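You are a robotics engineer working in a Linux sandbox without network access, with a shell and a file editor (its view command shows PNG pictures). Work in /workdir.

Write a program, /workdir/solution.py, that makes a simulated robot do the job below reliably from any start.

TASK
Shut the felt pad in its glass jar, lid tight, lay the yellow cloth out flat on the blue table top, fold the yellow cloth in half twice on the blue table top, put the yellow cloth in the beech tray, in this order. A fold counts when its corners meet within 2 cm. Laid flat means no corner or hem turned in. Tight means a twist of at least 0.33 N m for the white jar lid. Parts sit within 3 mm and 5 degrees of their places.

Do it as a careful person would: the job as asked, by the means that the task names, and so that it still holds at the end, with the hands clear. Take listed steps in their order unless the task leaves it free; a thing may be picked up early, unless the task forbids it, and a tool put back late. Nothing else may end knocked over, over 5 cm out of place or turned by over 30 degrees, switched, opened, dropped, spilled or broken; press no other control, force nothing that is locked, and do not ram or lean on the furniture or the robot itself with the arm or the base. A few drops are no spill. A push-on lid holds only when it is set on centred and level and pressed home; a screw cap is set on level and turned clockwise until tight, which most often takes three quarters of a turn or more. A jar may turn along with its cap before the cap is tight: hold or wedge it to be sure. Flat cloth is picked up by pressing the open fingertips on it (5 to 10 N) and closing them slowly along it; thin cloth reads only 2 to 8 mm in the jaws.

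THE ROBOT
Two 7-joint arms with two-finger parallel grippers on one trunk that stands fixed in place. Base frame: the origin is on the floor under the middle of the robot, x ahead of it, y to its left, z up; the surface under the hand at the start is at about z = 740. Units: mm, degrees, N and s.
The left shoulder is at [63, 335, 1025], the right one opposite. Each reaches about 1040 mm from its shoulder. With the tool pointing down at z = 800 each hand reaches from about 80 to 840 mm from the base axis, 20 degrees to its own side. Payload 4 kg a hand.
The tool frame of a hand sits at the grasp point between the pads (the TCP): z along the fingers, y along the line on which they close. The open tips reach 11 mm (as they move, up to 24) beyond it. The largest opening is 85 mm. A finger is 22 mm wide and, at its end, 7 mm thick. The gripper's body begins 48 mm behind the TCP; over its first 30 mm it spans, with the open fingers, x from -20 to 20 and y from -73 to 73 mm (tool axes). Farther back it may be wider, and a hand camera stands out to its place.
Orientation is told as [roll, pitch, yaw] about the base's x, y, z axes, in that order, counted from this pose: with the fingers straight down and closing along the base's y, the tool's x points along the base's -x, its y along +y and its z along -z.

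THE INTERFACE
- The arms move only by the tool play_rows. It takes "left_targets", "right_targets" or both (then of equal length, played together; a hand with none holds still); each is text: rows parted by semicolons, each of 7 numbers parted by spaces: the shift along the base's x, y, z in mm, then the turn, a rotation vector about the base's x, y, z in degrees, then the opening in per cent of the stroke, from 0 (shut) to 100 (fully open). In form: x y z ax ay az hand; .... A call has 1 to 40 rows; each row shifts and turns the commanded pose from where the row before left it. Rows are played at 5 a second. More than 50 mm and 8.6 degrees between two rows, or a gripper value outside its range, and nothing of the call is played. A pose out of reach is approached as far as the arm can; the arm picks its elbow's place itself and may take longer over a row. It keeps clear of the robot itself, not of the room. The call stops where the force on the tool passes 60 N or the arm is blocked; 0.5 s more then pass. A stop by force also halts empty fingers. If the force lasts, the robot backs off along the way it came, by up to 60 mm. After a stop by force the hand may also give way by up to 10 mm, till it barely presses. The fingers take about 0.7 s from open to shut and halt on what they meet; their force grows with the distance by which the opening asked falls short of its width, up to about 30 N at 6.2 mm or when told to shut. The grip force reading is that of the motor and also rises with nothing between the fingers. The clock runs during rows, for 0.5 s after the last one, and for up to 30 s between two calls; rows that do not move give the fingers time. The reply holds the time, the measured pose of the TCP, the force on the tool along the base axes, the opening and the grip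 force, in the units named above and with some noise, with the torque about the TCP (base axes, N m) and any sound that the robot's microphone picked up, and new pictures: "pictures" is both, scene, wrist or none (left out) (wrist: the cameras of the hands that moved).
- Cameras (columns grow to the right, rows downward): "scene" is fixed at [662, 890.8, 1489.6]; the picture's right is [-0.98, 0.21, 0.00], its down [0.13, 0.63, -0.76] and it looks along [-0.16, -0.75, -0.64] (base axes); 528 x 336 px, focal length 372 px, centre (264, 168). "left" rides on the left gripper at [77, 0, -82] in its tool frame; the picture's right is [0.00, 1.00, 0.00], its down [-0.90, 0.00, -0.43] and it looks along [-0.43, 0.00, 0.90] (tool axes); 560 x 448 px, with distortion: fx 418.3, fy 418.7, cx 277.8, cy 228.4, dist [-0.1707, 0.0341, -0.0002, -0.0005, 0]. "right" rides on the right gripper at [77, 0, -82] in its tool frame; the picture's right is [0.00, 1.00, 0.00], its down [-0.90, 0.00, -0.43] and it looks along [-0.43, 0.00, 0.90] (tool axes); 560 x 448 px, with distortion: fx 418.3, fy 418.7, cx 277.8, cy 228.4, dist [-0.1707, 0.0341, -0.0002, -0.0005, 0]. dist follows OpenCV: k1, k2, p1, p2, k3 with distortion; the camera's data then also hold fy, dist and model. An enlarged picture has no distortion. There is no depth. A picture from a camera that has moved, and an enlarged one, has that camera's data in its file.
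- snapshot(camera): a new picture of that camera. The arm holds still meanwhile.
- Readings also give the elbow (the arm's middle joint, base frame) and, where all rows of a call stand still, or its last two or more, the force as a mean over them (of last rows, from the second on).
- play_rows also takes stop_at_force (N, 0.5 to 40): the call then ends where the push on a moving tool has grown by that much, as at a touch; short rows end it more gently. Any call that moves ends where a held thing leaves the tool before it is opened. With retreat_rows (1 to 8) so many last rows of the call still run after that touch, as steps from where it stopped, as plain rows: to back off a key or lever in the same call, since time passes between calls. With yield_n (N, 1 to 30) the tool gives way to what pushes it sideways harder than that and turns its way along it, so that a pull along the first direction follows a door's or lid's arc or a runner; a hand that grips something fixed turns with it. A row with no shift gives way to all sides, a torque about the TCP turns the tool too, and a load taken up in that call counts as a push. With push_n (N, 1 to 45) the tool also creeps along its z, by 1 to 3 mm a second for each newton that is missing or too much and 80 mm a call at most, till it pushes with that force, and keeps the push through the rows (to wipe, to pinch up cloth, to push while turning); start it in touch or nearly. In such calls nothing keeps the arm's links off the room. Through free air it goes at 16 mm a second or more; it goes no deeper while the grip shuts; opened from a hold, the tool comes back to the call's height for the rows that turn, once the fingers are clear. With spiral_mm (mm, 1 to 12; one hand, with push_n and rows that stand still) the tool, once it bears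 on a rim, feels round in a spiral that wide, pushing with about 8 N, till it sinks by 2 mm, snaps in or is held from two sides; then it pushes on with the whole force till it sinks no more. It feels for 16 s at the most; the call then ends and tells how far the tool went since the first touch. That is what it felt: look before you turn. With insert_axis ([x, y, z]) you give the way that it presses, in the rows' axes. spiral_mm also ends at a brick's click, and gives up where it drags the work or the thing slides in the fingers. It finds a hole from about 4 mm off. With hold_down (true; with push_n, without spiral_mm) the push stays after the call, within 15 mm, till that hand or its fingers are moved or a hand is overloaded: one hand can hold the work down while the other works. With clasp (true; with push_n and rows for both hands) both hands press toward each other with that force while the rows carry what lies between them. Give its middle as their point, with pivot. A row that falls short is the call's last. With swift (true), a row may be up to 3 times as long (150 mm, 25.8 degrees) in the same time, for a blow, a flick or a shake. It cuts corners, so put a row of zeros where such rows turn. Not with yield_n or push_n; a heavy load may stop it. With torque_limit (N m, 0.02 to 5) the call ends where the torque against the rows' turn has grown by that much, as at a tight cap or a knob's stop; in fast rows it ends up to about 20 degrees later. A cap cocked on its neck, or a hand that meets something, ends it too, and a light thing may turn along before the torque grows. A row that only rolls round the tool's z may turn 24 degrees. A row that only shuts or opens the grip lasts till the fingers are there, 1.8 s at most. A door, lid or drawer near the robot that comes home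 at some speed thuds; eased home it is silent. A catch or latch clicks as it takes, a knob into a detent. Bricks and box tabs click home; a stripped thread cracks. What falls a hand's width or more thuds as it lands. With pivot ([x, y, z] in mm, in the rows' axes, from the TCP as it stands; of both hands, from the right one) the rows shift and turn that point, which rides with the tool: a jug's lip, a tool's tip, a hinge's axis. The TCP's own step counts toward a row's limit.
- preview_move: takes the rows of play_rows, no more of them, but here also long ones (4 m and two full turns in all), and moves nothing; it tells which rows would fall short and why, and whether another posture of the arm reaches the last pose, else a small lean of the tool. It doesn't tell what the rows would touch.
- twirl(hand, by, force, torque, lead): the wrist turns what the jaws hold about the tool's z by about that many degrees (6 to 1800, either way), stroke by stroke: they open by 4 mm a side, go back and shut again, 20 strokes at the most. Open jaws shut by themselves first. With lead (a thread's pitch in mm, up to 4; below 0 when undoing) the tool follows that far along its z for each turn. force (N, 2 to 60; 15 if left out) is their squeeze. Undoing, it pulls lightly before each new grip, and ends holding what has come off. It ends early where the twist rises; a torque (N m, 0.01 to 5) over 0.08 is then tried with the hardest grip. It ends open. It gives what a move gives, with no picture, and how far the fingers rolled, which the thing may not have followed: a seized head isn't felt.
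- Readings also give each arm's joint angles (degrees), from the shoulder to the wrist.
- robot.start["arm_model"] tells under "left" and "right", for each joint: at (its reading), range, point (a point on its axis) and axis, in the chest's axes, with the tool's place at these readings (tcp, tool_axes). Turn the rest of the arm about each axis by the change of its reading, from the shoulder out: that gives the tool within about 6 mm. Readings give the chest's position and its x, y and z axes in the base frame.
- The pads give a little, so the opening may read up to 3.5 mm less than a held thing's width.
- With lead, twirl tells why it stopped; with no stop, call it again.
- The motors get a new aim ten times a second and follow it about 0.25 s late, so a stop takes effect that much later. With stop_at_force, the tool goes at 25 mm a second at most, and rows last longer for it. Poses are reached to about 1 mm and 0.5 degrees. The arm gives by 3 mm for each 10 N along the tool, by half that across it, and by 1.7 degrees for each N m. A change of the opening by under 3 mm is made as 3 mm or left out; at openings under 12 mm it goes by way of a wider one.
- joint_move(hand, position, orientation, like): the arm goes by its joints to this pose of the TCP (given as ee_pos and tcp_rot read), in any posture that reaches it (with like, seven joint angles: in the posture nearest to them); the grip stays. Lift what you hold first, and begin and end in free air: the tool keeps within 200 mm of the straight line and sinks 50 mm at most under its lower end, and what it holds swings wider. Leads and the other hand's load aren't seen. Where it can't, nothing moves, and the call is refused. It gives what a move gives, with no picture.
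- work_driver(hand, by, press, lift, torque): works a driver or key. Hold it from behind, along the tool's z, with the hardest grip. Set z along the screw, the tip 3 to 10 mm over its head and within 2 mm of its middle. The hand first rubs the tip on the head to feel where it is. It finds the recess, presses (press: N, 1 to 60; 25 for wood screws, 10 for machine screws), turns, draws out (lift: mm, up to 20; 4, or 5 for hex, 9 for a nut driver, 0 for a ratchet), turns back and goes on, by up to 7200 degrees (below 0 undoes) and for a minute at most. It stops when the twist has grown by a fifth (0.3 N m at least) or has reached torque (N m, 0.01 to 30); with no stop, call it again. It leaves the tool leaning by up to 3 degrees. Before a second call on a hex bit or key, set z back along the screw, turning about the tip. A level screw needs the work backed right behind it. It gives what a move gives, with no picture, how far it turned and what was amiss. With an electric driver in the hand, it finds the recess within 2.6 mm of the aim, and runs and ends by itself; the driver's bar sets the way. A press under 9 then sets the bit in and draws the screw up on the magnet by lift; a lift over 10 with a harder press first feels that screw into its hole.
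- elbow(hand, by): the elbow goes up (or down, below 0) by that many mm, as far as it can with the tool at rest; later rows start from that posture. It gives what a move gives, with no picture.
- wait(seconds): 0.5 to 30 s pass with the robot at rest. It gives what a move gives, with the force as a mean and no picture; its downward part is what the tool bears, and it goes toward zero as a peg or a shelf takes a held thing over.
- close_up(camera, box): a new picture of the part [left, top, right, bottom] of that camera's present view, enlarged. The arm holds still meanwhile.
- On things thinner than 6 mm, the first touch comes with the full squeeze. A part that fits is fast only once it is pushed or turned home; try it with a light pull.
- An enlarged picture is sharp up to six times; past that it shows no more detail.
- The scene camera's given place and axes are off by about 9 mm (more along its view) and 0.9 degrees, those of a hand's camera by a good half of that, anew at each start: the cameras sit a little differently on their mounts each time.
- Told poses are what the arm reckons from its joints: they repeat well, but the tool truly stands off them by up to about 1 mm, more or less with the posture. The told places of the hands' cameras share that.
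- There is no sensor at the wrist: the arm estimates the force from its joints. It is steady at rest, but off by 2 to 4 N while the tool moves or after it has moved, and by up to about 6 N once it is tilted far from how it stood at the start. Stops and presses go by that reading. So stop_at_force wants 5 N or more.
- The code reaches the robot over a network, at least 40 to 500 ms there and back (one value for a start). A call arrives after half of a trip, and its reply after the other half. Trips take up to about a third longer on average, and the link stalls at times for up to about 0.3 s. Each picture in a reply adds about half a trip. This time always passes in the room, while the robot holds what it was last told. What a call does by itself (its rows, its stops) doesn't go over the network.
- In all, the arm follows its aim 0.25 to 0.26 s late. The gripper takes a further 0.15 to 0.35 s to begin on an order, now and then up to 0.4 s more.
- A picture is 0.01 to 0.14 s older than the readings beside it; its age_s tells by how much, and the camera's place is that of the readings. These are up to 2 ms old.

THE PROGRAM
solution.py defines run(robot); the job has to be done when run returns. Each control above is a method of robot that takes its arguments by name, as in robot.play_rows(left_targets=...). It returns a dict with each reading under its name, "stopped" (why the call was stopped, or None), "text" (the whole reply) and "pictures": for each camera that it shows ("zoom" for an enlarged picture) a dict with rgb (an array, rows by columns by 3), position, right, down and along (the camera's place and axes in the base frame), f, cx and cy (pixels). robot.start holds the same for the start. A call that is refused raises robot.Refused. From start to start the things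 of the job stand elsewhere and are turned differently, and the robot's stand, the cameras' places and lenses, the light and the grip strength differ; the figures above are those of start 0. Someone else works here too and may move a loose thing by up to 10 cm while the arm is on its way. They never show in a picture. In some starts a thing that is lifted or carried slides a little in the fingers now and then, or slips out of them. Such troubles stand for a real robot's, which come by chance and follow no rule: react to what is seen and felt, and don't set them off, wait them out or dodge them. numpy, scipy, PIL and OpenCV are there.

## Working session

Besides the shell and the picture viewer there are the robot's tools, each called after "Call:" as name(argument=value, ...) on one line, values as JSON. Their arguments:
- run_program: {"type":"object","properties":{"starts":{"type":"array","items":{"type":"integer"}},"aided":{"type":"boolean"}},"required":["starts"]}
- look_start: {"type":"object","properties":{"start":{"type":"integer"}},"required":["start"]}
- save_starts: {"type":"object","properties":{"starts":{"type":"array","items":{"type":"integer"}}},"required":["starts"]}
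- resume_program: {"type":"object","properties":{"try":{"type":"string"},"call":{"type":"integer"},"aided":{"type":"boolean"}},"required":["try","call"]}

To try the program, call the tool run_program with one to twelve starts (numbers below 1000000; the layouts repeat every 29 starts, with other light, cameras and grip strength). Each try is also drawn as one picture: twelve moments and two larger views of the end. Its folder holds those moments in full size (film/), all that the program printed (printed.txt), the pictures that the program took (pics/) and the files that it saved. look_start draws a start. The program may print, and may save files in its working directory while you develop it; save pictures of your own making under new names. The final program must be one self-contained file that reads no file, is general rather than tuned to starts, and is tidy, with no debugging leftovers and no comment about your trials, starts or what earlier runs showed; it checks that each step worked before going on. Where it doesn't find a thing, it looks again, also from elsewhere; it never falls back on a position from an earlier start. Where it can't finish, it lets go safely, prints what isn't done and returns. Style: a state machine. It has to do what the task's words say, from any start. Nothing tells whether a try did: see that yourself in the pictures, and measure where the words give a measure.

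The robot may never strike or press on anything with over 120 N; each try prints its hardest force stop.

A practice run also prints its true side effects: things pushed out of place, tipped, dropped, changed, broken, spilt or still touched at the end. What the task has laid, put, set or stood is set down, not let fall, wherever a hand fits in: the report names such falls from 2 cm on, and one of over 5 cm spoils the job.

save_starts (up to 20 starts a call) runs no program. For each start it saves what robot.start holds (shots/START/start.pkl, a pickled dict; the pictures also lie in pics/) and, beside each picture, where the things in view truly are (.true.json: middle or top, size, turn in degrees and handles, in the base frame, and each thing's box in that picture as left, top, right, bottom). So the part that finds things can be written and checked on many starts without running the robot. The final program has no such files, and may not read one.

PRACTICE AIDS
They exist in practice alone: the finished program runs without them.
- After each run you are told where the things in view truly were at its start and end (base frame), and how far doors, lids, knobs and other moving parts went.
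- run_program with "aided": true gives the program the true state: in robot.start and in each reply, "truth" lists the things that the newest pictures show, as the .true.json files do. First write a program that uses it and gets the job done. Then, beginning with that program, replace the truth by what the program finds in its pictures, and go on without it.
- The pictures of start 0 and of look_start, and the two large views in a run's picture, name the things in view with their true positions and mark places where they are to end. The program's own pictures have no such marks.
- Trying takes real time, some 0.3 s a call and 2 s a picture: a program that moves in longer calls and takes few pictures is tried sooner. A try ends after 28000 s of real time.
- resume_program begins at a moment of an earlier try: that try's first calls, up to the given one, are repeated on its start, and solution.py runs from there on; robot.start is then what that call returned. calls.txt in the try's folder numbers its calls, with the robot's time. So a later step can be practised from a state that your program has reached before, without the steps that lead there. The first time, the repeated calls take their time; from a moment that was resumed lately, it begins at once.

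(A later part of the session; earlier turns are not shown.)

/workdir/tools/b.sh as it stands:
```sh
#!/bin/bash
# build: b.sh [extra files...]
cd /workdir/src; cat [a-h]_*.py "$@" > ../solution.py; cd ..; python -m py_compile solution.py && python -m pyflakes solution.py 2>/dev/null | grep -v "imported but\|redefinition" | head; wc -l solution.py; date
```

```bash
cd /workdir; cat src/g_cloth.py src/dev.py; cat tools/v0.py
```

```text
# ---------------------------------------------------------------- the cloth

def is_flat(outline):
    """Whether the outline is that of the whole cloth, with no corner or hem turned in."""
    corners = outline.corners()
    sides = sides_of(corners)
    return bool(outline.whole and outline.share > 0.955 and np.abs(sides - np.tile(CLOTH, 2)).max() < 17.0
                and min(outline.depth(xy) for xy in corners) > -9.0)


def fold_miss(outline, long, short):
    """Roughly by how much the corners of a folded cloth miss each other, told by how much larger its outline is than
    `long` by `short`, where `short` is the halved side."""
    sides = sides_of(outline.corners())
    return min(max(np.hypot(2.0 * max(0.0, sides[k + 1] - short), max(0.0, sides[[k, k - 2]].max() - long)),
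                   np.hypot(2.0 * max(0.0, sides[k - 1] - short), 0.0), long - sides[[k, k - 2]].min(),
                   short - sides[[k + 1, k - 1]].min()) for k in (0, 1))


def edge_corner(outline, index, sense, angle):
    along = outline.way(index, sense)
    return Corner(outline.points[index], along, sense * left_of(along), angle)


def tip_corner(outline, index):
    inward = turned(outline.way(index, 1), outline.angle(index) / 2)
    return Corner(outline.points[index], turned(inward, 45.0), turned(inward, -45.0), 45.0)


def spreading_choices(outline, table, trail):
    """Pairs of places to take a crumpled cloth by, with their worth and whether the cloth is slack between them.
    Best are the two ends of a whole edge, next a square corner and a point far along its edge, last any two tips.
    What trailed in the last lay hung free, so its corners are true ones, and single."""
    points, count = outline.points, len(outline.points)
    tips = [i for i in outline.tips() if table.margin(points[i]) > 0.0]
    square = {i: np.exp(-((outline.angle(i) - 90.0) / 22.0) ** 2) for i in tips}
    fresh = {i: np.clip(1.0 - ((points[i] - points) @ trail).max() / 220.0, 0.0, 1.0) if trail is not None else 0.0 for i in tips}
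    angle = 75.0 if outline.share < 0.62 else 0.0
    for i, sense in itertools.product(tips, (1, -1)):
        end = (i + sense * int(outline.straight(i, sense) / 2)) % count
        j = min(tips, key=lambda k: norm(points[k] - points[end]))
        chord = norm(points[j] - points[i])
        if norm(points[j] - points[end]) < 30.0 and CLOTH[1] - 28.0 < chord < CLOTH[0] + 14.0:
            worth = 2.6 + square[i] + square[j] + fresh[i] + fresh[j] - np.abs(CLOTH - 5.0 - chord).min() / 30.0
            yield worth, [edge_corner(outline, i, sense, angle), edge_corner(outline, j, -sense, angle)], False
            continue
        length = norm(points[end] - points[i])
        flap = np.radians(np.clip(2.0 * outline.angle(end) - 180.0, 1.0, 90.0))
        length = min(length, CLOTH[1]) - 15.0 - max(0.0, min((CLOTH.mean() - length) * np.cos(flap), HEM / np.tan(flap)))
        if length > 165.0:
            far = (i + sense * int(length / 2)) % count
            yield (square[i] * (1.0 + 1.5 * length / CLOTH[0] + fresh[i]),
                   [edge_corner(outline, i, sense, angle), edge_corner(outline, far, -sense, angle)], False)
    for i, j in itertools.combinations(tips, 2):
        apart = norm(points[i] - points[j])
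        if 175.0 < apart < 400.0:
            worth = 0.3 + 0.3 * (square[i] + square[j]) + 0.4 * (square[i] * fresh[i] + square[j] * fresh[j])
            yield worth, [tip_corner(outline, i), tip_corner(outline, j)], True


class ClothWork:
    """Pinches the cloth up, lets it hang, and lays it down again: flat, folded, or in the tray."""

    def __init__(self, cell):
        self.cell, self.arms = cell, cell.arms
        self.chance = np.random.default_rng(1)
        self.trail = None
        self.shares = []
        self.size = None
        self.expected = None

    def zone(self):
        """The free part of the top, between the jar at its left end and the tray."""
        cell, top = self.cell, self.cell.top
        left = max([-top.half[0] + 30.0] + [top.local(xy)[0] + 68.0 for disc, xy in cell.places.items() if disc is SHUT_JAR])
        right = top.local(cell.tray.corners)[:, 0].min() - 12.0
        left = min(left, right - 425.0)
        return Patch(top.point((left + right) / 2, 0.0), top.u, np.array([(right - left) / 2, top.half[1] - 18.0]))

    def look(self):
        cell = self.cell
        near = next(xy for xy in (self.expected, cell.outline and cell.outline.middle, self.zone().centre) if xy is not None)
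        self.expected = None
        return cell.look_at_cloth(near)

    def pinch(self, plan, corners, exact):
        """Presses the open fingertips on the cloth and closes them along it, after a last look from just above."""
        cell, arms, holds = self.cell, self.arms, plan.carry.holds
        cell.travel({side: hold.raised(95.0) for side, hold in holds.items()}, PINCH, pictures="wrist")
        for side, hold in list(holds.items()):
            corner = min(corners, key=lambda corner: norm(corner.point - hold.point))
            seen = Outline.find(cell.view(side), cell.top, TOP + 2.0)
            shift = seen.corner(-corner.along, -corner.inward) - corner.point if seen and exact else np.zeros(2)
            if seen is None or abs(seen.depth(corner.point)) > 25.0 or norm(shift) > 14.0:
                raise Trouble("the cloth is not where it was")
            holds[side] = replace(hold.shifted(at(shift, 0.0)), point=hold.point + shift)
            corner.point = corner.point + shift
        arms.go({side: [Step(hold.raised(14.0), speed=150.0)] for side, hold in holds.items()}, tolerance=12.0)
        arms.play({side: [Step(rows=7)] for side in holds}, push_n=8.0, insert_axis=[0.0, 0.0, -1.0])
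        grown = tip_length(14.0) - tip_length(PINCH)
        arms.play({side: [Step(arms.pose(side).shifted(at(hold.closing * GATHER, 0.0) - grown * hold.axes[:, 2]), 14.0, rows=6, ramp=True),
                          Step(gap=0.0, rows=2)] for side, hold in holds.items()}, push_n=8.0, insert_axis=[0.0, 0.0, -1.0])
        if not self.holds_all(holds):
            self.release(plan, 0.0)
            raise Trouble("the fingers caught no cloth")

    def holds_all(self, holds):
        return all(self.arms.gap(side) > 1.2 for side in holds)

    def follow(self, route, speed, pictures="none"):
        """Goes along a route with the cloth; a hand that loses it on the way goes on all the same."""
        ways = {side: [Step(poses[side], speed=speed) for poses in route] for side in route[0]}
        if pictures != "none":
            ways = {side: way + [Step(rows=3)] for side, way in ways.items()}
        for _ in range(3):
            stopped = self.arms.play(ways, pictures=pictures)
            if not stopped:
                return
            if "left the tool" not in stopped:
                break
            side = next(iter(ways))
            gaps = [norm(step.pose.p - self.arms.pose(side).p) for step in ways[side] if step.pose]
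            ways = {side: way[int(np.argmin(gaps)):] for side, way in ways.items()}
        raise Trouble(stopped)

    def release(self, plan, turn):
        """Opens the fingers on the top with the inner one still, so that the outer one strokes the hem out."""
        arms, holds = self.arms, plan.carry.holds
        arms.play({side: [Step(rows=4)] for side in holds}, push_n=4.0, insert_axis=[0.0, 0.0, -1.0])
        shrunk = tip_length(0.0) - tip_length(PINCH)
        arms.play({side: [Step(arms.pose(side).shifted(at(-turned(hold.closing, turn) * PINCH / 2, 0.0) + shrunk * arms.pose(side).axes[:, 2]),
                               PINCH, rows=6, ramp=True), Step(rows=2)] for side, hold in holds.items()},
                  push_n=4.0, insert_axis=[0.0, 0.0, -1.0])
        arms.play({side: [Step(arms.pose(side).raised(90.0), speed=150.0)] for side in holds})

    def stretch(self, plan):
        """Moves the hands apart till the cloth is taut between them; returns the way down for that span."""
        carry, lay, arms = plan.carry, plan.lay, self.arms
        height = lay.floor + lay.tail + 70.0
        wide = replace(carry, spread=lay.span / carry.span)
        out = np.diff([carry.points(plan.hub)["left"], wide.points(plan.hub)["left"]], axis=0)[0]
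        leans = wide.poses(wide.points(plan.hub), height)
        self.follow([{side: leans[side].shifted(at(out * k, 0.0)) for side, k in zip(SIDES, (-1, 1))}], 200.0)
        arms.play({side: [Step(leans[side], speed=20.0)] for side in SIDES}, stop_at_force=5.0)
        tips = [arms.pose(side).p + arms.pose(side).axes @ carry.holds[side].tip for side in SIDES]
        carry.spread = (norm(tips[0] - tips[1]) - 4.0) / carry.span
        runs = (carry.run(replace(plan.lane, start=plan.lane.start + shift, edge=plan.lane.edge + shift), lay)
                for shift in np.outer([0.0, 1.0, -1.0], unit(out) * (lay.span - carry.span * carry.spread) / 2))
        run = next(filter(None, runs), None)
        if run is None:
            raise Trouble("the cloth can't be laid at this span")
        return run

    def lay_down(self, plan, corners):
        """Takes the cloth up and lays it out along the plan's lane."""
        self.pinch(plan, corners, exact=False)
        self.follow(plan.lift, 220.0)
        run = plan.run
        if plan.lay.span > plan.carry.span > 0.0:
            run = self.stretch(plan)
        self.follow(run[:1], 180.0)
        self.arms.call("wait", seconds=0.8)
        self.follow(run[1:-1], 160.0)
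        self.follow(run[-1:], 60.0)
        self.release(plan, plan.carry.turn)
        self.trail, self.expected = plan.lane.way, plan.lane.edge + plan.lane.way * plan.lay.length / 2

    def spread_out(self, outline):
        """One round of opening the cloth up. After rounds that gained nothing, it is shaken up by one tip."""
        table, zone, plans = self.cell.table(), self.zone(), []
        self.shares.append(outline.share)
        stuck = len(self.shares) > 3 and max(self.shares[-3:]) < min(self.shares[-4] + 0.04, 0.8)
        choices = [(worth + self.chance.uniform(0.0, 0.3), corners, slack)
                   for worth, corners, slack in spreading_choices(outline, table, self.trail)]
        for worth, corners, slack in sorted([] if stuck else choices, key=lambda choice: -choice[0])[:14]:
            if plans and (len(plans) > 2 or worth < max(plan[0] for plan in plans)):
                break
            apart = norm(corners[0].point - corners[1].point)
            whole = apart > CLOTH[1] - 28.0 and not slack
            length = CLOTH.sum() - min(CLOTH, key=lambda side: abs(side - apart)) if whole else CLOTH[0]
            for span in (370.0, 290.0) if slack else (0.0,):
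                lay = Lay(zone, length, min(max(apart, span) + 70.0 * (not whole), 390.0), span=span, fussy=0.3 if slack else 1.0)
                plan = plan_lay(table, zone, outline, corners, lay)
                if plan:
                    plans.append((worth - plan.cost / 130.0, plan, corners))
                    break
        if not plans:
            self.shares.clear()
            return self.drag(outline, self.chance.permutation(outline.tips()))
        self.lay_down(*max(plans, key=lambda plan: plan[0])[1:])

    def drag(self, outline, tips):
        """Lifts the cloth with one hand by the first of these tips that can be had, and lays it along the front."""
        table, zone = self.cell.table(), self.zone()
        front = Patch(zone.point(0.0, -50.0), zone.u, zone.half - [0.0, 50.0])
        for index in tips:
            corners = [tip_corner(outline, index)]
            plan = table.margin(corners[0].point) > -25.0 and plan_lay(table, zone, outline, corners, Lay(front, CLOTH[0], 200.0, fussy=0.2))
            if plan:
                return self.lay_down(plan, corners)
        raise Trouble("no part of the cloth can be pinched")

    def shove(self, outline):
        """Takes the tip of the heap that lies nearest to the small things over to the heap's far side."""
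        cell = self.cell
        things = np.array(list(cell.places.values()))
        table, zone = cell.table(), self.zone()
        back = Patch(zone.point(zone.half[0] - 120.0, 60.0), zone.u, np.array([120.0, zone.half[1] - 60.0]))
        for index in sorted(outline.tips(), key=lambda i: cdist(outline.points[i:i + 1], things).min()):
            corners = [tip_corner(outline, index)]
            plan = plan_lay(table, zone, outline, corners, Lay(back, 200.0, 150.0, fussy=0.2))
            if plan:
                return self.lay_down(plan, corners)
        raise Trouble("the cloth can't be got out of the way")

    def fold(self, outline, sides, look_ahead):
        """Lays the cloth out the other side up and takes the held edge back to the trailing one, which is looked at
        on the way. The held hem thus lands the same side up as it lay. Tells whether there was a way to do it."""
        cell, found = self.cell, plan_fold(self.cell.table(), self.zone(), outline, sides, look_ahead)
        if found is None:
            return False
        plan, corners = found
        carry, lane, lay = plan.carry, plan.lane, plan.lay
        self.pinch(plan, corners, exact=True)
        self.follow(plan.lift, 220.0)
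        edge_middle = np.mean([corner.point for corner in corners], axis=0)
        own = {side: min(corners, key=lambda corner: norm(corner.point - hold.point)) for side, hold in carry.holds.items()}
        aims = {side: lane.edge + turned(corner.point - edge_middle, carry.turn) for side, corner in own.items()}
        for _ in range(3):
            self.follow(plan.run[:1], 180.0)
            self.arms.call("wait", seconds=0.8)
            self.follow(plan.run[1:-1], 150.0, pictures="wrist")
            seen = {side: self.trailing_corner(side, aims[side], lane) for side in SIDES}
            if not self.holds_all(carry.holds) or all(xy is not None for xy in seen.values()) and abs(
                    norm(seen["left"] - seen["right"]) - lay.width) < 14.0:
                break
        if any(xy is None for xy in seen.values()):
            seen = aims
        skew = wrap(bearing(seen["left"] - seen["right"]) - bearing(aims["left"] - aims["right"]))
        carry.turn += skew
        points = {side: seen[side] + turned(hold.point - own[side].point, carry.turn) + turned(hold.closing, carry.turn) * 7.0
                  for side, hold in carry.holds.items()}
        landing = carry.poses(points, lay.floor + 7.0, touching=True)
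        if landing is None:
            raise Trouble("the fold's end is out of reach")
        self.follow([{side: pose.shifted(at(lane.way * 22.0, 26.0)) for side, pose in landing.items()}], 140.0)
        self.follow([landing], 60.0)
        self.release(plan, carry.turn)
        self.size, self.trail = (lay.width, lay.length / 2), None
        self.expected = (seen["left"] + seen["right"]) / 2 + lane.way * lay.length / 4
        self.way = turned(lane.way, skew)
        return True

    def trailing_corner(self, side, aim, lane):
        """Where the corner of the cloth's trailing edge lies that should be at the aim; None if it does not show."""
        view = self.cell.view(side)
        seen = Outline.find(view, self.cell.top)
        if seen is None:
            return None
        xy = seen.corner(-lane.way, left_of(lane.way) * np.sign((aim - lane.edge) @ left_of(lane.way)))
        shown = view.sample(~view.hidden, Patch(xy, lane.way, np.full(2, 6.0)).corners[None], TOP).min() > 0.9
        return xy if shown and norm(xy - aim) < 100.0 else None

    def stow(self, outline):
        """Takes the folded cloth by the middle of its open edge and lays it in the tray."""
        cell, corners = self.cell, outline.corners()
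        lengths, plans = sides_of(corners), []
        inside = replace(cell.tray, half=np.full(2, TRAY_HALF.min() - 12.0))
        for k in range(4):
            ends = side_corners(corners, k)
            edge = [replace(ends[0], point=(ends[0].point + ends[1].point) / 2, inset=0.0)]
            lay = Lay(inside, lengths[k - 1], lengths[k], floor=TRAY_FLOOR, fussy=2.0)
            plan = plan_lay(cell.table(), self.zone(), outline, edge, lay)
            if plan:
                plans.append((plan.cost - 100.0 * (ends[0].inward @ self.way), plan, edge))
        if not plans:
            raise Trouble("the folded cloth can't be taken to the tray")
        self.lay_down(*min(plans, key=lambda plan: plan[0])[1:])


# ================================================================ dev only
import os, time, json, pickle, sys, traceback
LOG = open('log.txt', 'w')
START = int(os.path.basename(os.getcwd()).split('start')[-1]) if 'start' in os.path.basename(os.getcwd()) else -1
np.set_printoptions(precision=1, suppress=True, linewidth=200)
def log(*a): print(*a, file=LOG, flush=True)
class Enough(BaseException): pass
class Spy:
    def __init__(s, robot):
        s._r = robot; s.start = robot.start; s.Refused = robot.Refused; s.n = 0; s.truth = {}; s.t0 = time.time(); s.clock = 0
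        s._see(robot.start)
    def _see(s, r):
        for x in r.get('truth') or []: s.truth[x['name']] = x
    def __getattr__(s, name):
        def f(**k):
            s.n += 1
            who = '<'.join([fr.name for fr in traceback.extract_stack()[::-1] if fr.name not in ('f', 'w', 'call', 'play', 'go', '<listcomp>', '<dictcomp>')][:2])
            opt = {a: b for a, b in k.items() if not a.endswith('_targets') and (a, b) != ('pictures', 'none') and a != 'insert_axis'}
            try: r = getattr(s._r, name)(**k)
            except s.Refused as e:
                log(f'[{s.n}] {name} {who} {opt} REFUSED {e}'); s.n -= 1; raise
            s._see(r); s.clock = r.get('clock') or s.clock
            hands = [h for h in SIDES if h + '_targets' in k or k.get('hand') == h]
            n = max([k[h + '_targets'].count(';') + 1 for h in SIDES if h + '_targets' in k], default=0)
            o = f"[{s.n}] {r.get('clock')}s {name if name != 'play_rows' else str(n) + 'r'} {who} {opt if opt and name != 'joint_move' else ''}"
            if 'left_ee_pos' in r:
                for h in hands:
                    P = read_pose(r, h)
                    o += f" |{h[0]} {P.p} h{P.heading:.0f} l{P.lean.round().astype(int)} F{np.array(r[h+'_contact_force'])} Mz{r[h+'_moment'][2]} gap {r[h+'_finger_gap']}/{r[h+'_grasp_force']:.0f}"
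            extra = [l for l in r['text'].split('\n') if l.strip() and not l.startswith(('left_', 'right_', 'clock', 'chest', 'taken')) and 'joints allow' not in l]
            if extra and name not in ('snapshot', 'close_up'): o += '\n      ! ' + ' | '.join(extra)[:260]
            log(o)
            return r
        return f
SPY = None; REC = []; JOB = None
LIMIT = float(os.environ.get('LIMIT', 0)) or None
def tcloth():
    c = SPY.truth.get('yellow cloth')
    if not c: return None
    q = np.array(c['own_corners']); d = cdist(q, q)
    return f"open {c['lies_open']} top {c['top_z']} q {q.astype(int).tolist()} sides {[int(d[i, (i + 1) % 4]) for i in range(4)]} diag {int(d[0, 2])},{int(d[1, 3])}"
def tthing(n):
    t = SPY.truth.get(n)
    return t and f"{n[-3:]} {t['centre']} yaw {t['yaw']} tilt {t['tilt']}"
NAMES = {'jar': 'glass jar', 'pad': 'felt pad', 'lid': 'white jar lid', 'shut jar': 'white jar lid'}
def hook(owner, name, after=None, before=None):
    f = owner[name] if isinstance(owner, dict) else getattr(owner, name)
    def w(*a, **k):
        if before: before(*a, **k)
        r = f(*a, **k)
        if after: after(r, *a, **k)
        return r
    if isinstance(owner, dict): owner[name] = w
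    else: setattr(owner, name, w)
def rec(kind, **k):
    REC.append(dict(kind=kind, n=SPY.n, clock=SPY.clock, truth=dict(SPY.truth), **k)); pickle.dump(REC, open('rec.pkl', 'wb'))
def err(disc, xy):
    t = SPY.truth.get(NAMES[disc.name]); return t and (xy - np.array(t['centre'][:2]))
LAST = {}
def _view(r, cell, cam): LAST['view'] = dict(picture=r.picture, mount=cell.mounts[cam].copy(), cast=np.array(cell.casts[cam]), cam=cam)
def _look(o, cloth):
    c = o.corners(); T = cloth.cell.top
    log(f'  LOOK share {o.share:.3f} whole {o.whole} flat {is_flat(o)} sides {sides_of(c).round()} miss {cloth.size and round(fold_miss(o, *cloth.size))} TRUE', tcloth())
    rec('look', points=o.points, view=LAST['view'], top=(T.centre, T.u, T.half), trail=cloth.trail, size=cloth.size)
def _pinch(cloth, p, corners, exact):
    T = cloth.cell.top
    log('  PLAN', f"fold {p.lay.fold} span {p.carry.span:.0f}->{p.lay.span} cost {p.cost:.0f} turn {p.carry.turn:.0f} way {wrap(bearing(p.lane.way)-bearing(T.u)):.0f} edge {T.local(p.lane.edge).astype(int)}",
        ' '.join(f"{s[0]}{T.local(h.point).astype(int)} cl{wrap(bearing(h.closing)-bearing(T.u)):.0f} tilt{norm(h.lean):.0f}" for s, h in p.carry.holds.items()))
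    rec('plan', holds={s: (h.point, h.closing) for s, h in p.carry.holds.items()}, corners=[(c.point, c.along, c.inward, c.angle) for c in corners], edge=p.lane.edge, way=p.lane.way, fold=p.lay.fold, span=p.lay.span, cost=p.cost, turn=p.carry.turn)
def _state(name):
    def before(job):
        log(f'STATE {name} n={SPY.n} t={SPY.clock} real={time.time() - SPY.t0:.0f}')
        if STOP(name, SPY.clock): raise Enough()
    return before
STOP = lambda name, clock: clock > 1500
for _n in Job.TRIES:
    if hasattr(Job, _n): hook(Job, _n, before=_state(_n))
hook(Cell, 'view', _view)
hook(Cell, 'search', lambda r, c, discs: log('  SEARCH', r, 'top', c.top.centre, f'{bearing(c.top.u):.1f}', c.top.half, 'tray', c.tray and (c.tray.centre, round(bearing(c.tray.u))), (SPY.truth.get('beech tray') or {}).get('centre'), (SPY.truth.get('beech tray') or {}).get('yaw'), {d.name: err(d, xy) for d, xy in c.places.items()}))
hook(Cell, 'spot', lambda r, c, d, *a: log(f'  SPOT {d.name} gone {r:.1f} err', err(d, c.places[d]), *[tthing(n) for n in ('glass jar', 'white jar lid') if d is SHUT_JAR]))
hook(Cell, 'calibrate', lambda r, c, side, known: log('  CAL', side, c.mounts[side][:3], np.array2string(c.mounts[side][3:], precision=2), 'err', err(JAR, c.places[JAR])))
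hook(ClothWork, 'look', _look)
hook(ClothWork, 'pinch', before=_pinch, after=lambda r, c, p, corners, exact: exact and log('  CORNERS', [x.point for x in corners], tcloth()))
hook(ClothWork, 'trailing_corner', lambda r, c, side, aim, lane: (log('  TRAIL', side, r, 'aim', aim, tcloth()), rec('trail', view=LAST['view'], seen=r, aim=aim, way=lane.way)))
_print = print
def print(*a, **k):
    _print(*a, **k)
    if 'file' not in k: _print('PRINT', *a, file=LOG, flush=True)
_run = run
def main(robot): _run(robot)
def run(robot):
    global SPY
    SPY = Spy(robot)
    try: main(SPY)
    except Enough: log('ENOUGH')
    except Exception: log(traceback.format_exc()); print('EXC')
    log('END', SPY.clock, f'real {time.time() - SPY.t0:.0f}')
import pickle,json,glob,os,sys,numpy as np,cv2
for f in os.environ.get('SRC','a_base.py b_view.py c_shape.py d_plan.py').split(): exec(open('/workdir/src/'+f).read())
np.set_printoptions(precision=2, suppress=True, linewidth=200)
def pic(f):
    p=json.load(open(f[:-4]+'.json')); p['rgb']=cv2.imread(f)[:,:,::-1].copy(); return p
def truth(s):
    T={}
    for f in glob.glob(f'/workdir/shots/{s}/pics/*.true.json'):
        for t in json.load(open(f))['things']: T[t['name']]=t
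    return T
LAY=json.load(open('/workdir/tools/layouts.json'))
def view(f,mount=np.zeros(6)):
    p=pic(f); c=View(p).colour_cast(); return View(p,mount,cast=c if c is not None else (0,0))
def ttable(s):
    t=LAY[str(s%29)]['blue table top']; u=ray(t['yaw']); c=np.array(t['top'][:2],float)
    return Table(c,u if left_of(u)@c>0 else -u,np.array([492,229.]))
def old_looks():
    import re
    for f in sorted(glob.glob('/workdir/runs/01[45]_*/log.txt')):
        d=os.path.dirname(f); s=int(d.split('start')[-1])
        P=[f for f in sorted(glob.glob(d+'/pics/*_left.png')) if os.path.exists(f.replace('_left','_scene')) and not os.path.exists(f.replace('_left','_right'))]
        M=re.findall(r'CLOTH (look\d|fold1) (\[\[.*\]\]) open ([\d.]+)',open(f).read())
        for p,m in zip(P,M): yield s,p,np.array(json.loads(m[1]),float),float(m[2]),m[0]
def draw(O,T,q=None,size=300,scale=2.0,marks=()):
    xy=Patch(O.middle,T.u,np.full(2,size*scale/2)).grid(scale)[:size,:size]
    im=O.view.sample(O.view.picture['rgb'],xy,TOP+2).astype(np.uint8)[::-1,:,::-1].copy()
    px=lambda p:(int((p[:2]-O.middle)@T.u/scale+size/2),int(size/2-(p[:2]-O.middle)@T.v/scale))
    for p in O.points[::3]: cv2.circle(im,px(p),0,(0,0,0),-1)
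    if q is not None:
        for k,p in enumerate(q): cv2.circle(im,px(p),5,(0,0,255) if p[2]<747 else (255,0,255),1)
    return im,px
def grid(tiles,cols,out='/workdir/out/m.png'):
    tiles=list(tiles)
    while len(tiles)%cols: tiles.append(tiles[0]*0)
    cv2.imwrite(out,np.vstack([np.hstack(tiles[i:i+cols]) for i in range(0,len(tiles),cols)]))
```

```bash
cd /workdir; sed -i 's/^STOP = lambda name, clock: clock > 1500/STOP = lambda name, clock: clock > 300 or name == "flatten"/' src/dev.py; tools/b.sh dev.py; cat tools/lg.sh; cat tools/mont.py
```

```text
1807 solution.py
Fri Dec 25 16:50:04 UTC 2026
#!/bin/bash
cut -c1-${W:-150} runs/$1/log.txt | sed 's/ q \[.*//; s/real.*clock//; s/ stopped=None//; s/play_rows //; s/the force on the tool changed.*/FORCE/' | awk '/^\[/{printf "\n%s", $0; next} {sub(/^ +/," "); printf "%s", $0}'; echo
import sys, cv2, numpy as np, os
# usage: mont.py out cols width files...
out,cols,w=sys.argv[1],int(sys.argv[2]),int(sys.argv[3]); ims=[]
for f in sys.argv[4:]:
    im=cv2.imread(f); h=int(w*0.8); s=min(w/im.shape[1],h/im.shape[0])
    im=cv2.resize(im,None,fx=s,fy=s,interpolation=cv2.INTER_AREA if s<1 else cv2.INTER_CUBIC)
    c=np.zeros((h,w,3),np.uint8); c[:im.shape[0],:im.shape[1]]=im[:h,:w]
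    cv2.putText(c,os.path.basename(f)[:-4],(3,14),0,0.5,(0,0,255),1); ims.append(c)
while len(ims)%cols: ims.append(ims[0]*0)
cv2.imwrite(out,np.vstack([np.hstack(ims[i:i+cols]) for i in range(0,len(ims),cols)]))
```

Call:
run_program(starts=[0,7,14], aided=true)

```text
start 0: the program ran to its end; ended at 304 s after 93 calls; force stops 0; side effects: none; picture: runs/018_start0/film.png
truly, at the start (base frame, mm): glass jar middle [453.0, 191.0, 770.0], turned -68.0 degrees; felt pad middle [549.0, 279.0, 752.0], turned -8.0 degrees; white jar lid middle [563.0, 424.0, 747.0], turned -176.0 degrees; yellow cloth middle [593.0, 35.0, 763.0], its own corners [[574.0, 23.0, 741.0], [547.0, -93.0, 741.0], [671.0, 83.0, 741.0], [580.0, 193.0, 741.0]], 27% lying open; cloth tray top [573.0, -310.0, 746.0], turned -62.0 degrees; beech tray middle [573.0, -310.0, 757.0], turned -62.0 degrees
truly, at the end (base frame, mm): glass jar middle [445.0, 202.0, 770.0], turned -82.0 degrees; felt pad middle [447.0, 201.0, 758.0], turned -43.0 degrees; white jar lid middle [416.0, 118.0, 747.0], turned 148.0 degrees; yellow cloth middle [593.0, 35.0, 763.0], its own corners [[574.0, 23.0, 741.0], [547.0, -93.0, 741.0], [671.0, 83.0, 741.0], [580.0, 193.0, 741.0]], 27% lying open; blue table top top [600.0, 10.0, 740.0], turned 90.0 degrees; cloth tray top [573.0, -310.0, 746.0], turned -62.0 degrees; beech tray middle [573.0, -310.0, 757.0], turned -62.0 degrees
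lid: the jar does not show where it was
lid: the jar does not show where it was
lid: the jar does not show where it was
lid: the jar does not show where it was
lid: the jar does not show where it was

start 7: the program ran to its end; ended at 311 s after 93 calls; force stops 0; side effects: none; picture: runs/018_start7/film.png
truly, at the start (base frame, mm): glass jar middle [381.0, 299.0, 770.0], turned 128.0 degrees; felt pad middle [298.0, 364.0, 752.0], turned 154.0 degrees; white jar lid middle [493.0, 299.0, 747.0], turned -155.0 degrees; yellow cloth middle [469.0, 27.0, 766.0], its own corners [[457.0, 13.0, 741.0], [423.0, -101.0, 741.0], [555.0, -61.0, 741.0], [531.0, 160.0, 741.0]], 27% lying open; blue table top top [500.0, -40.0, 740.0], turned 90.0 degrees; cloth tray top [421.0, -255.0, 746.0], turned -93.0 degrees; beech tray middle [421.0, -255.0, 757.0], turned -93.0 degrees
truly, at the end (base frame, mm): glass jar middle [371.0, 308.0, 770.0], turned 113.0 degrees; felt pad middle [373.0, 307.0, 758.0], turned -113.0 degrees; white jar lid middle [367.0, 221.0, 747.0], turned 35.0 degrees; yellow cloth middle [469.0, 27.0, 766.0], its own corners [[457.0, 13.0, 741.0], [423.0, -101.0, 741.0], [555.0, -61.0, 741.0], [531.0, 160.0, 741.0]], 27% lying open; blue table top top [500.0, -40.0, 740.0], turned 90.0 degrees; cloth tray top [421.0, -255.0, 746.0], turned -93.0 degrees; beech tray middle [421.0, -255.0, 757.0], turned -93.0 degrees
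lid: the lid is not in the fingers
lid: the jar does not show where it was
lid: the jar does not show where it was
lid: the jar does not show where it was
lid: the jar does not show where it was

start 14: the program ran to its end; ended at 310 s after 88 calls; force stops 0; side effects: none; picture: runs/018_start14/film.png
truly, at the start (base frame, mm): glass jar middle [724.0, 261.0, 770.0], turned 117.0 degrees; felt pad middle [502.0, 148.0, 752.0], turned -169.0 degrees; white jar lid middle [620.0, 305.0, 747.0], turned 122.0 degrees; yellow cloth middle [693.0, 32.0, 761.0], its own corners [[663.0, 40.0, 741.0], [612.0, -66.0, 741.0], [771.0, 5.0, 741.0], [724.0, 128.0, 741.0]], 26% lying open; blue table top top [700.0, 10.0, 740.0], turned 90.0 degrees; cloth tray top [737.0, -285.0, 746.0], turned -83.0 degrees; beech tray middle [737.0, -285.0, 757.0], turned -83.0 degrees
truly, at the end (base frame, mm): glass jar middle [720.0, 272.0, 770.0], turned 103.0 degrees; felt pad middle [722.0, 277.0, 758.0], turned -136.0 degrees; white jar lid middle [691.0, 193.0, 747.0], turned 86.0 degrees; yellow cloth middle [693.0, 32.0, 761.0], its own corners [[663.0, 40.0, 741.0], [612.0, -66.0, 741.0], [771.0, 5.0, 741.0], [724.0, 128.0, 741.0]], 26% lying open; cloth tray top [737.0, -285.0, 746.0], turned -83.0 degrees
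lid: the jar does not show where it was
lid: the jar does not show where it was
lid: the jar does not show where it was
lid: the jar does not show where it was
lid: the jar does not show where it was
```

```bash
cd /workdir; cut -c1-260 runs/018_start0/log.txt | head -90; ls runs/018_start0/pics | tr '\n' ' '
```

```text
STATE begin n=0 t=0 real=0
[1] 8.6s joint_move swing<begin  |l [ 416.4  499.8 1059.9] h25 l[0 0] F[0.8 0.6 1.5] Mz0.06 gap 85.1/0
[2] 16.8s joint_move swing<begin  |r [ 416.7 -499.8 1059.9] h-25 l[0 0] F[-1.   0.4 -0.3] Mz0.05 gap 85.1/0
[3] Nones snapshot view<find_top {'camera': 'scene'}
STATE search n=3 t=16.8 real=14
[4] 20.5s 12r travel<look {'pictures': 'wrist'} |r [ 463.1 -222.1 1247.5] h16 l[24  7] F[ 0.8 -4.9  0. ] Mz0.1 gap 85.1/0
[5] 24.1s 9r travel<look  |r [ 417.8 -499.5 1060.1] h-25 l[0 0] F[ 1.  -1.1 -0.6] Mz0.05 gap 85.1/0
[6] 27.7s 14r travel<look {'pictures': 'wrist'} |l [ 478.6  105.7 1246.9] h-29 l[ 22 -12] F[ 2.7  1.7 -2.1] Mz-0.11 gap 85.1/0
[7] 30.5s 9r travel<look {'pictures': 'wrist'} |l [ 467.6  314.5 1247.2] h-3 l[25 -2] F[ 2.1 -0.4 -0.4] Mz-0.06 gap 85.1/0
  SEARCH True top [594.6  11.6] -89.8 [501.1 237.3] tray (array([ 571. , -306.9]), 28) [573.0, -310.0, 757.0] -62.0 {'jar': array([-8.4, -0.9]), 'pad': array([-4.9,  3.7]), 'lid': array([-6.4, -1. ])}
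STATE calibrate n=7 t=30.5 real=29
[8] 35.3s 8r travel<calibrate {'pictures': 'wrist'} |l [ 401.3  239.7 1229.5] h-21 l[18 14] F[0.9 0.7 0.8] Mz-0.01 gap 85.1/0
[9] 38.3s 10r travel<calibrate {'pictures': 'wrist'} |l [ 379.4  182.4 1228.3] h-21 l[  4 -23] F[2.2 0.9 0.3] Mz-0.08 gap 85.1/0
[10] 41.9s 13r travel<calibrate {'pictures': 'wrist'} |l [415.6 251.1 940.8] h-81 l[-11 -10] F[-0.3  3.   1.4] Mz0.15 gap 85.1/0
[11] 45.8s 14r travel<calibrate {'pictures': 'wrist'} |l [428.  196.2 918.3] h-21 l[ 32 -12] F[ 2.1  0.5 -1.7] Mz-0.1 gap 85.1/0
[12] 50.2s 14r travel<calibrate {'pictures': 'wrist'} |l [383.  162.7 940.2] h39 l[-1 14] F[1.8 2.  1.3] Mz0.17 gap 85.1/0
  CAL left [ 2.9 -5.   3.5] [ 0.06 -0.36 -0.22] err [-1.5  0.8]
STATE stand_jar n=12 t=50.2 real=47
STATE calibrate n=12 t=50.2 real=47
[13] 53.1s 9r travel<calibrate  |l [ 416.4  500.3 1060.1] h25 l[0 0] F[1.3 2.7 0.5] Mz0.1 gap 85.1/0
[14] 58.3s 18r travel<calibrate {'pictures': 'wrist'} |r [ 356.1  116.2 1217. ] h54 l[-4 28] F[-0.8 -0.7 -0.3] Mz-0.01 gap 85.1/0
[15] 61.3s 10r travel<calibrate {'pictures': 'wrist'} |r [ 407.4   78.3 1216.8] h53 l[28  4] F[ 0.  -1.8  0.5] Mz0.12 gap 85.1/0
[16] 65.0s 13r travel<calibrate {'pictures': 'wrist'} |r [385.3 180.4 939.5] h-6 l[  7 -13] F[ 0.2 -2.  -1.4] Mz0.01 gap 85.1/0
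[17] 68.8s 14r travel<calibrate {'pictures': 'wrist'} |r [441.1 177.9 919.3] h53 l[20 27] F[-0.5 -1.9 -1.3] Mz0.06 gap 85.1/0
[18] 72.7s 14r travel<calibrate {'pictures': 'wrist'} |r [461.3 124.6 939.5] h114 l[-14   3] F[-0.7 -1.4  0.3] Mz-0.12 gap 85.1/0
  CAL right [1.6 0.6 5.8] [0.18 0.18 0.1 ] err [-0.7  0.4]
STATE pad n=18 t=72.7 real=68
[19] 77.9s 20r travel<take  |r [ 415.1 -501.1 1059.5] h-25 l[0 0] F[ 1.  -1.4 -0.2] Mz-0.03 gap 85.1/0
[20] 80.9s 11r travel<take {'pictures': 'wrist'} |l [544.4 282.4 871.8] h-6 l[0 0] F[ 1.9 -0.2  0.3] Mz0.14 gap 85.1/0
  SPOT pad gone 3.6 err [-3.3  0.4]
[21] 82.7s 3r take<put_pad_in  |l [546.1 280.1 791.6] h-6 l[0 0] F[ 2.1 -0.1  0.9] Mz0.07 gap 54.4/0
[22] 84.1s 1r take<put_pad_in {'stop_at_force': 8.0} |l [545.2 278.8 777.9] h-6 l[0 0] F[3.5 0.1 0. ] Mz0.15 gap 54.4/0
[23] 86.7s 7r take<put_pad_in  |l [545.  279.1 777.7] h-6 l[0 0] F[3.5 0.  0.1] Mz0.18 gap 33.3/26
[24] 90.9s 17r carry<bring_over_jar {'pictures': 'wrist'} |l [373.  219.7 793.1] h-20 l[0 0] F[ 1.1  2.8 -0.6] Mz0.04 gap 33.3/26
  SPOT jar gone 1.3 err [-1.8  1.1]
[25] 93.2s 5r bring_over_jar<put_pad_in  |l [451.1 192.4 848.7] h-21 l[0 0] F[0.2 0.5 1.1] Mz0.05 gap 33.3/26
[26] 95.0s 2r put_pad_in<pad {'stop_at_force': 6.0} |l [451.2 192.  823.2] h-20 l[0 0] F[2.3 2.4 1. ] Mz0.07 gap 33.3/26
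[27] 98.6s 8r put_pad_in<pad  |l [450.8 191.9 883.9] h-20 l[0 0] F[-0.4  1.7 -0.8] Mz-0.07 gap 46.1/0
[28] 100.8s 7r travel<look {'pictures': 'wrist'} |l [404.9 208.9 938.6] h-20 l[16 -6] F[ 1.4  1.4 -0.4] Mz-0.08 gap 84.8/0
  SPOT jar gone 0.3 err [-1.7  0.9]
  SPOT pad gone 2.6 err [-1.3  0.2]
STATE pad n=28 t=100.8 real=93
STATE lid n=28 t=100.8 real=93
[29] 104.2s 10r travel<take {'pictures': 'wrist'} |l [556.8 423.5 857.7] h10 l[0 0] F[ 1.6  1.9 -1.7] Mz0.16 gap 84.8/0
  SPOT lid gone 4.4 err [-2.2 -0.2]
[30] 106.0s 3r take<screw_lid_on  |l [560.2 423.9 782.1] h10 l[0 0] F[0.9 2.7 0. ] Mz0.06 gap 78.7/0
[31] 107.6s 1r take<screw_lid_on {'stop_at_force': 8.0} |l [561.1 423.6 762.8] h10 l[0 0] F[ 1.3  2.2 -0.1] Mz0.21 gap 78.7/0
[32] 110.4s 7r take<screw_lid_on  |l [561.  423.4 763.1] h10 l[0 0] F[ 1.8  1.3 -0.4] Mz0.15 gap 58.2/30
[33] 115.9s 23r carry<bring_over_jar {'pictures': 'wrist'} |l [421.3 111.8 779. ] h70 l[0 0] F[0.2 0.7 1.4] Mz0.05 gap 58.2/30
PRINT lid: the jar does not show where it was
[34] 117.6s 1r let_go<make_safe {'stop_at_force': 7.0} |l [421.5 111.3 767.1] h70 l[0 0] F[ 1.   0.4 -0.6] Mz0.12 gap 58.2/30
[35] 120.2s 5r let_go<make_safe  |l [421.5 111.3 767.1] h70 l[0 0] F[ 0.9  0.4 -0.6] Mz0.12 gap 80.3/0 |r [ 415.  -500.6 1059.4] h-25 l[0 0] F[-1.3 -0.6  0.6] Mz-0.15 gap 85.1/0
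[36] 122.3s 6r let_go<make_safe  |l [421.7 112.3 922.2] h70 l[0 0] F[ 0.5  0.9 -0.8] Mz-0.03 gap 80.3/0
STATE search n=36 t=122.3 real=116
[37] 125.9s 10r travel<look  |l [ 416.6  499.3 1059.8] h25 l[0 0] F[0.8 1.2 0.6] Mz0.0 gap 85.1/0
[38] 128.9s 11r travel<look {'pictures': 'wrist'} |r [ 476.1 -260.6 1247.4] h10 l[25  5] F[ 0.4 -1.3  1. ] Mz0.15 gap 85.1/0
[39] 132.2s 8r travel<look  |r [ 416.8 -499.5 1059.5] h-25 l[0 0] F[-0.9  0.   1.5] Mz-0.11 gap 85.1/0
[40] 136.8s 15r travel<look {'pictures': 'wrist'} |l [ 490.5   75.3 1247.5] h-31 l[ 21 -13] F[ 1.1  2.7 -2. ] Mz-0.16 gap 85.1/0
[41] 139.6s 9r travel<look {'pictures': 'wrist'} |l [ 472.9  298.4 1247.1] h-5 l[25 -2] F[ 2.  -0.3 -0.1] Mz-0.07 gap 85.1/0
  SEARCH True top [599.8   9.7] -90.1 [501.1 232.9] tray (array([ 572.3, -309.4]), 28) [573.0, -310.0, 757.0] -62.0 {'jar': array([-1.6,  0.6]), 'pad': array([-2.5, -1.6]), 'lid': array([-2. ,  0.6])}
STATE stand_jar n=41 t=139.6 real=129
STATE pad n=41 t=139.6 real=129
STATE lid n=41 t=139.6 real=129
[42] 145.5s 16r travel<take {'pictures': 'wrist'} |l [421.  112.4 857.5] h-92 l[0 0] F[ 2.3 -0.7  0.9] Mz0.12 gap 85.1/0
  SPOT lid gone 1.0 err [-1.3  1.2]
[43] 147.2s 3r take<screw_lid_on  |l [421.6 113.7 781.4] h-92 l[0 0] F[0.2 0.1 1.2] Mz0.08 gap 79.4/0
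[44] 148.8s 1r take<screw_lid_on {'stop_at_force': 8.0} |l [421.7 112.8 763.8] h-92 l[0 0] F[ 1.5 -1.6 -0.3] Mz0.17 gap 79.4/0
[45] 151.8s 7r take<screw_lid_on  |l [421.6 112.8 763.6] h-92 l[0 0] F[ 1.6 -1.4 -0.1] Mz0.14 gap 57.6/30
[46] 157.9s 26r carry<bring_over_jar {'pictures': 'wrist'} |l [421.8 112.8 778.7] h70 l[0 0] F[2.3 2.6 1.6] Mz-0.07 gap 57.6/30
PRINT lid: the jar does not show where it was
[47] 159.6s 1r let_go<make_safe {'stop_at_force': 7.0} |l [422.3 112.9 767.3] h70 l[0 0] F[0.9 1.3 3.4] Mz0.02 gap 57.6/29
[48] 163.0s 5r let_go<make_safe  |l [422.3 112.8 767.3] h70 l[0 0] F[0.8 1.4 3.5] Mz0.0 gap 79.7/0 |r [ 416.8 -499.2 1059.6] h-25 l[0 0] F[-1.2 -1.3 -0.5] Mz-0.17 gap 85.1/0
[49] 165.0s 6r let_go<make_safe  |l [422.4 112.2 922.3] h70 l[0 0] F[0.5 2.4 0.1] Mz-0.01 gap 79.7/0
STATE search n=49 t=165.0 real=151
[50] 167.8s 10r travel<look  |l [ 416.1  500.4 1060. ] h25 l[0 0] F[ 1.8 -0.6 -1.2] Mz-0.01 gap 85.1/0
[51] 170.9s 11r travel<look {'pictures': 'wrist'} |r [ 479.7 -261.8 1247.2] h10 l[24  4] F[ 0.2 -2.5  0.2] Mz-0.07 gap 85.1/0
[52] 173.4s 8r travel<look  |r [ 416.3 -500.1 1059.9] h-25 l[0 0] F[-0.1 -1.1  1.9] Mz-0.01 gap 85.1/0
[53] 177.3s 15r travel<look {'pictures': 'wrist'} |l [ 496.4   71.6 1246.8] h-31 l[ 22 -13] F[2.9 2.2 0.2] Mz-0.24 gap 85.1/0
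[54] 180.1s 9r travel<look {'pictures': 'wrist'} |l [ 478.9  297.8 1247. ] h-5 l[25 -3] F[ 0.3 -0.5  0.2] Mz0.03 gap 85.1/0
  SEARCH True top [599.7   9.6] -90.1 [500.6 232.7] tray (array([ 572. , -309.5]), 28) [573.0, -310.0, 757.0] -62.0 {'jar': array([-1. , -0.1]), 'pad': array([-2.6, -1.5]), 'lid': array([-1.7, -0.6])}
STATE stand_jar n=54 t=180.1 real=165
STATE pad n=54 t=180.1 real=165
STATE lid n=54 t=180.1 real=165
[55] 186.0s 16r travel<take {'pictures': 'wrist'} |l [421.7 112.4 857.7] h-92 l[0 0] F[0.4 0.2 0.8] Mz0.11 gap 85.1/0
  SPOT lid gone 1.5 err [-1.2  0.9]
[56] 187.7s 3r take<screw_lid_on  |l [422.1 114.1 782.1] h-92 l[0 0] F[1.1 1.3 0.7] Mz0.04 gap 79.4/0
[57] 189.4s 1r take<screw_lid_on {'stop_at_force': 8.0} |l [421.4 114.2 763.1] h-92 l[0 0] F[-0.7  2.3  0.1] Mz0.1 gap 79.4/0
[58] 192.3s 7r take<screw_lid_on  |l [421.2 114.  763.3] h-92 l[0 0] F[-0.6  2.4  0.1] Mz0.11 gap 58.2/30
[59] 198.3s 26r carry<bring_over_jar {'pictures': 'wrist'} |l [421.2 113.8 778.3] h70 l[0 0] F[2.8 1.1 0.7] Mz-0.05 gap 57.6/27
PRINT lid: the jar does not show where it was
000_left.json 000_left.png 000_right.json 000_right.png 000_scene.json 000_scene.png 005_scene.json 005_scene.png 006_right.json 006_right.png 009_left.json 009_left.png 010_left.json 010_left.png 012_left.json 012_left.png 013_left.json 013_left.png 015_left.json 015_left.png 016_left.json 016_left.png 018_left.json 018_left.png 021_right.json 021_right.png 023_right.json 023_right.png 024_right.json 024_right.png 026_right.json 026_right.png 027_right.json 027_right.png 031_left.json 031_left.png 036_left.json 036_left.png 042_left.json 042_left.png 043_left.json 043_left.png 049_left.json 049_left.png 056_right.json 056_right.png 058_left.json 058_left.png 060_left.json 060_left.png 061_left.json 061_left.png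 066_left.json 066_left.png 073_right.json 073_right.png 075_left.json 075_left.png 077_left.json 077_left.png 078_left.json 078_left.png 083_left.json 083_left.png 089_right.json 089_right.png 092_left.json 092_left.png 093_left.json 093_left.png 094_left.json 094_left.png 099_left.json 099_left.png 105_right.json 105_right.png 108_left.json 108_left.png 109_left.json 109_left.png 110_left.json 110_left.png 115_left.json 115_left.png 121_right.json 121_right.png 123_left.json 123_left.png 124_left.json 124_left.png 
```

```bash
cd /workdir; P=runs/018_start0/pics; python tools/mont.py out/m.png 3 520 $P/031_left.png $P/036_left.png $P/042_left.png $P/043_left.png $P/049_left.png $P/066_left.png; grep -n -B8 "not in the fingers" runs/018_start7/log.txt | cut -c1-240
```

```text
50-  SPOT pad gone 2.1 err [0.1 0.7]
51-STATE pad n=35 t=126.8 real=115
52-STATE lid n=35 t=126.8 real=115
53-[36] 131.2s 8r travel<take {'pictures': 'wrist'} |l [491.2 298.8 857.5] h-5 l[0 0] F[-0.4 -1.6 -0.3] Mz0.09 gap 85.2/0
54-  SPOT lid gone 2.5 err [0.3 1.1]
55-[37] 133.0s 3r take<screw_lid_on  |l [493.4 300.3 781.6] h-5 l[0 0] F[-2.7  1.3 -1.7] Mz0.06 gap 79.2/0
56-[38] 134.7s 1r take<screw_lid_on {'stop_at_force': 8.0} |l [493.9 301.  766. ] h-5 l[0 0] F[-2.3  0.9  4.1] Mz0.18 gap 80.0/2
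57-[39] 138.2s 7r take<screw_lid_on  |l [498.1 303.9 777.9] h-5 l[1 0] F[-1.5  3.9 26.5] Mz0.21 gap 0.0/18
58:PRINT lid: the lid is not in the fingers
```

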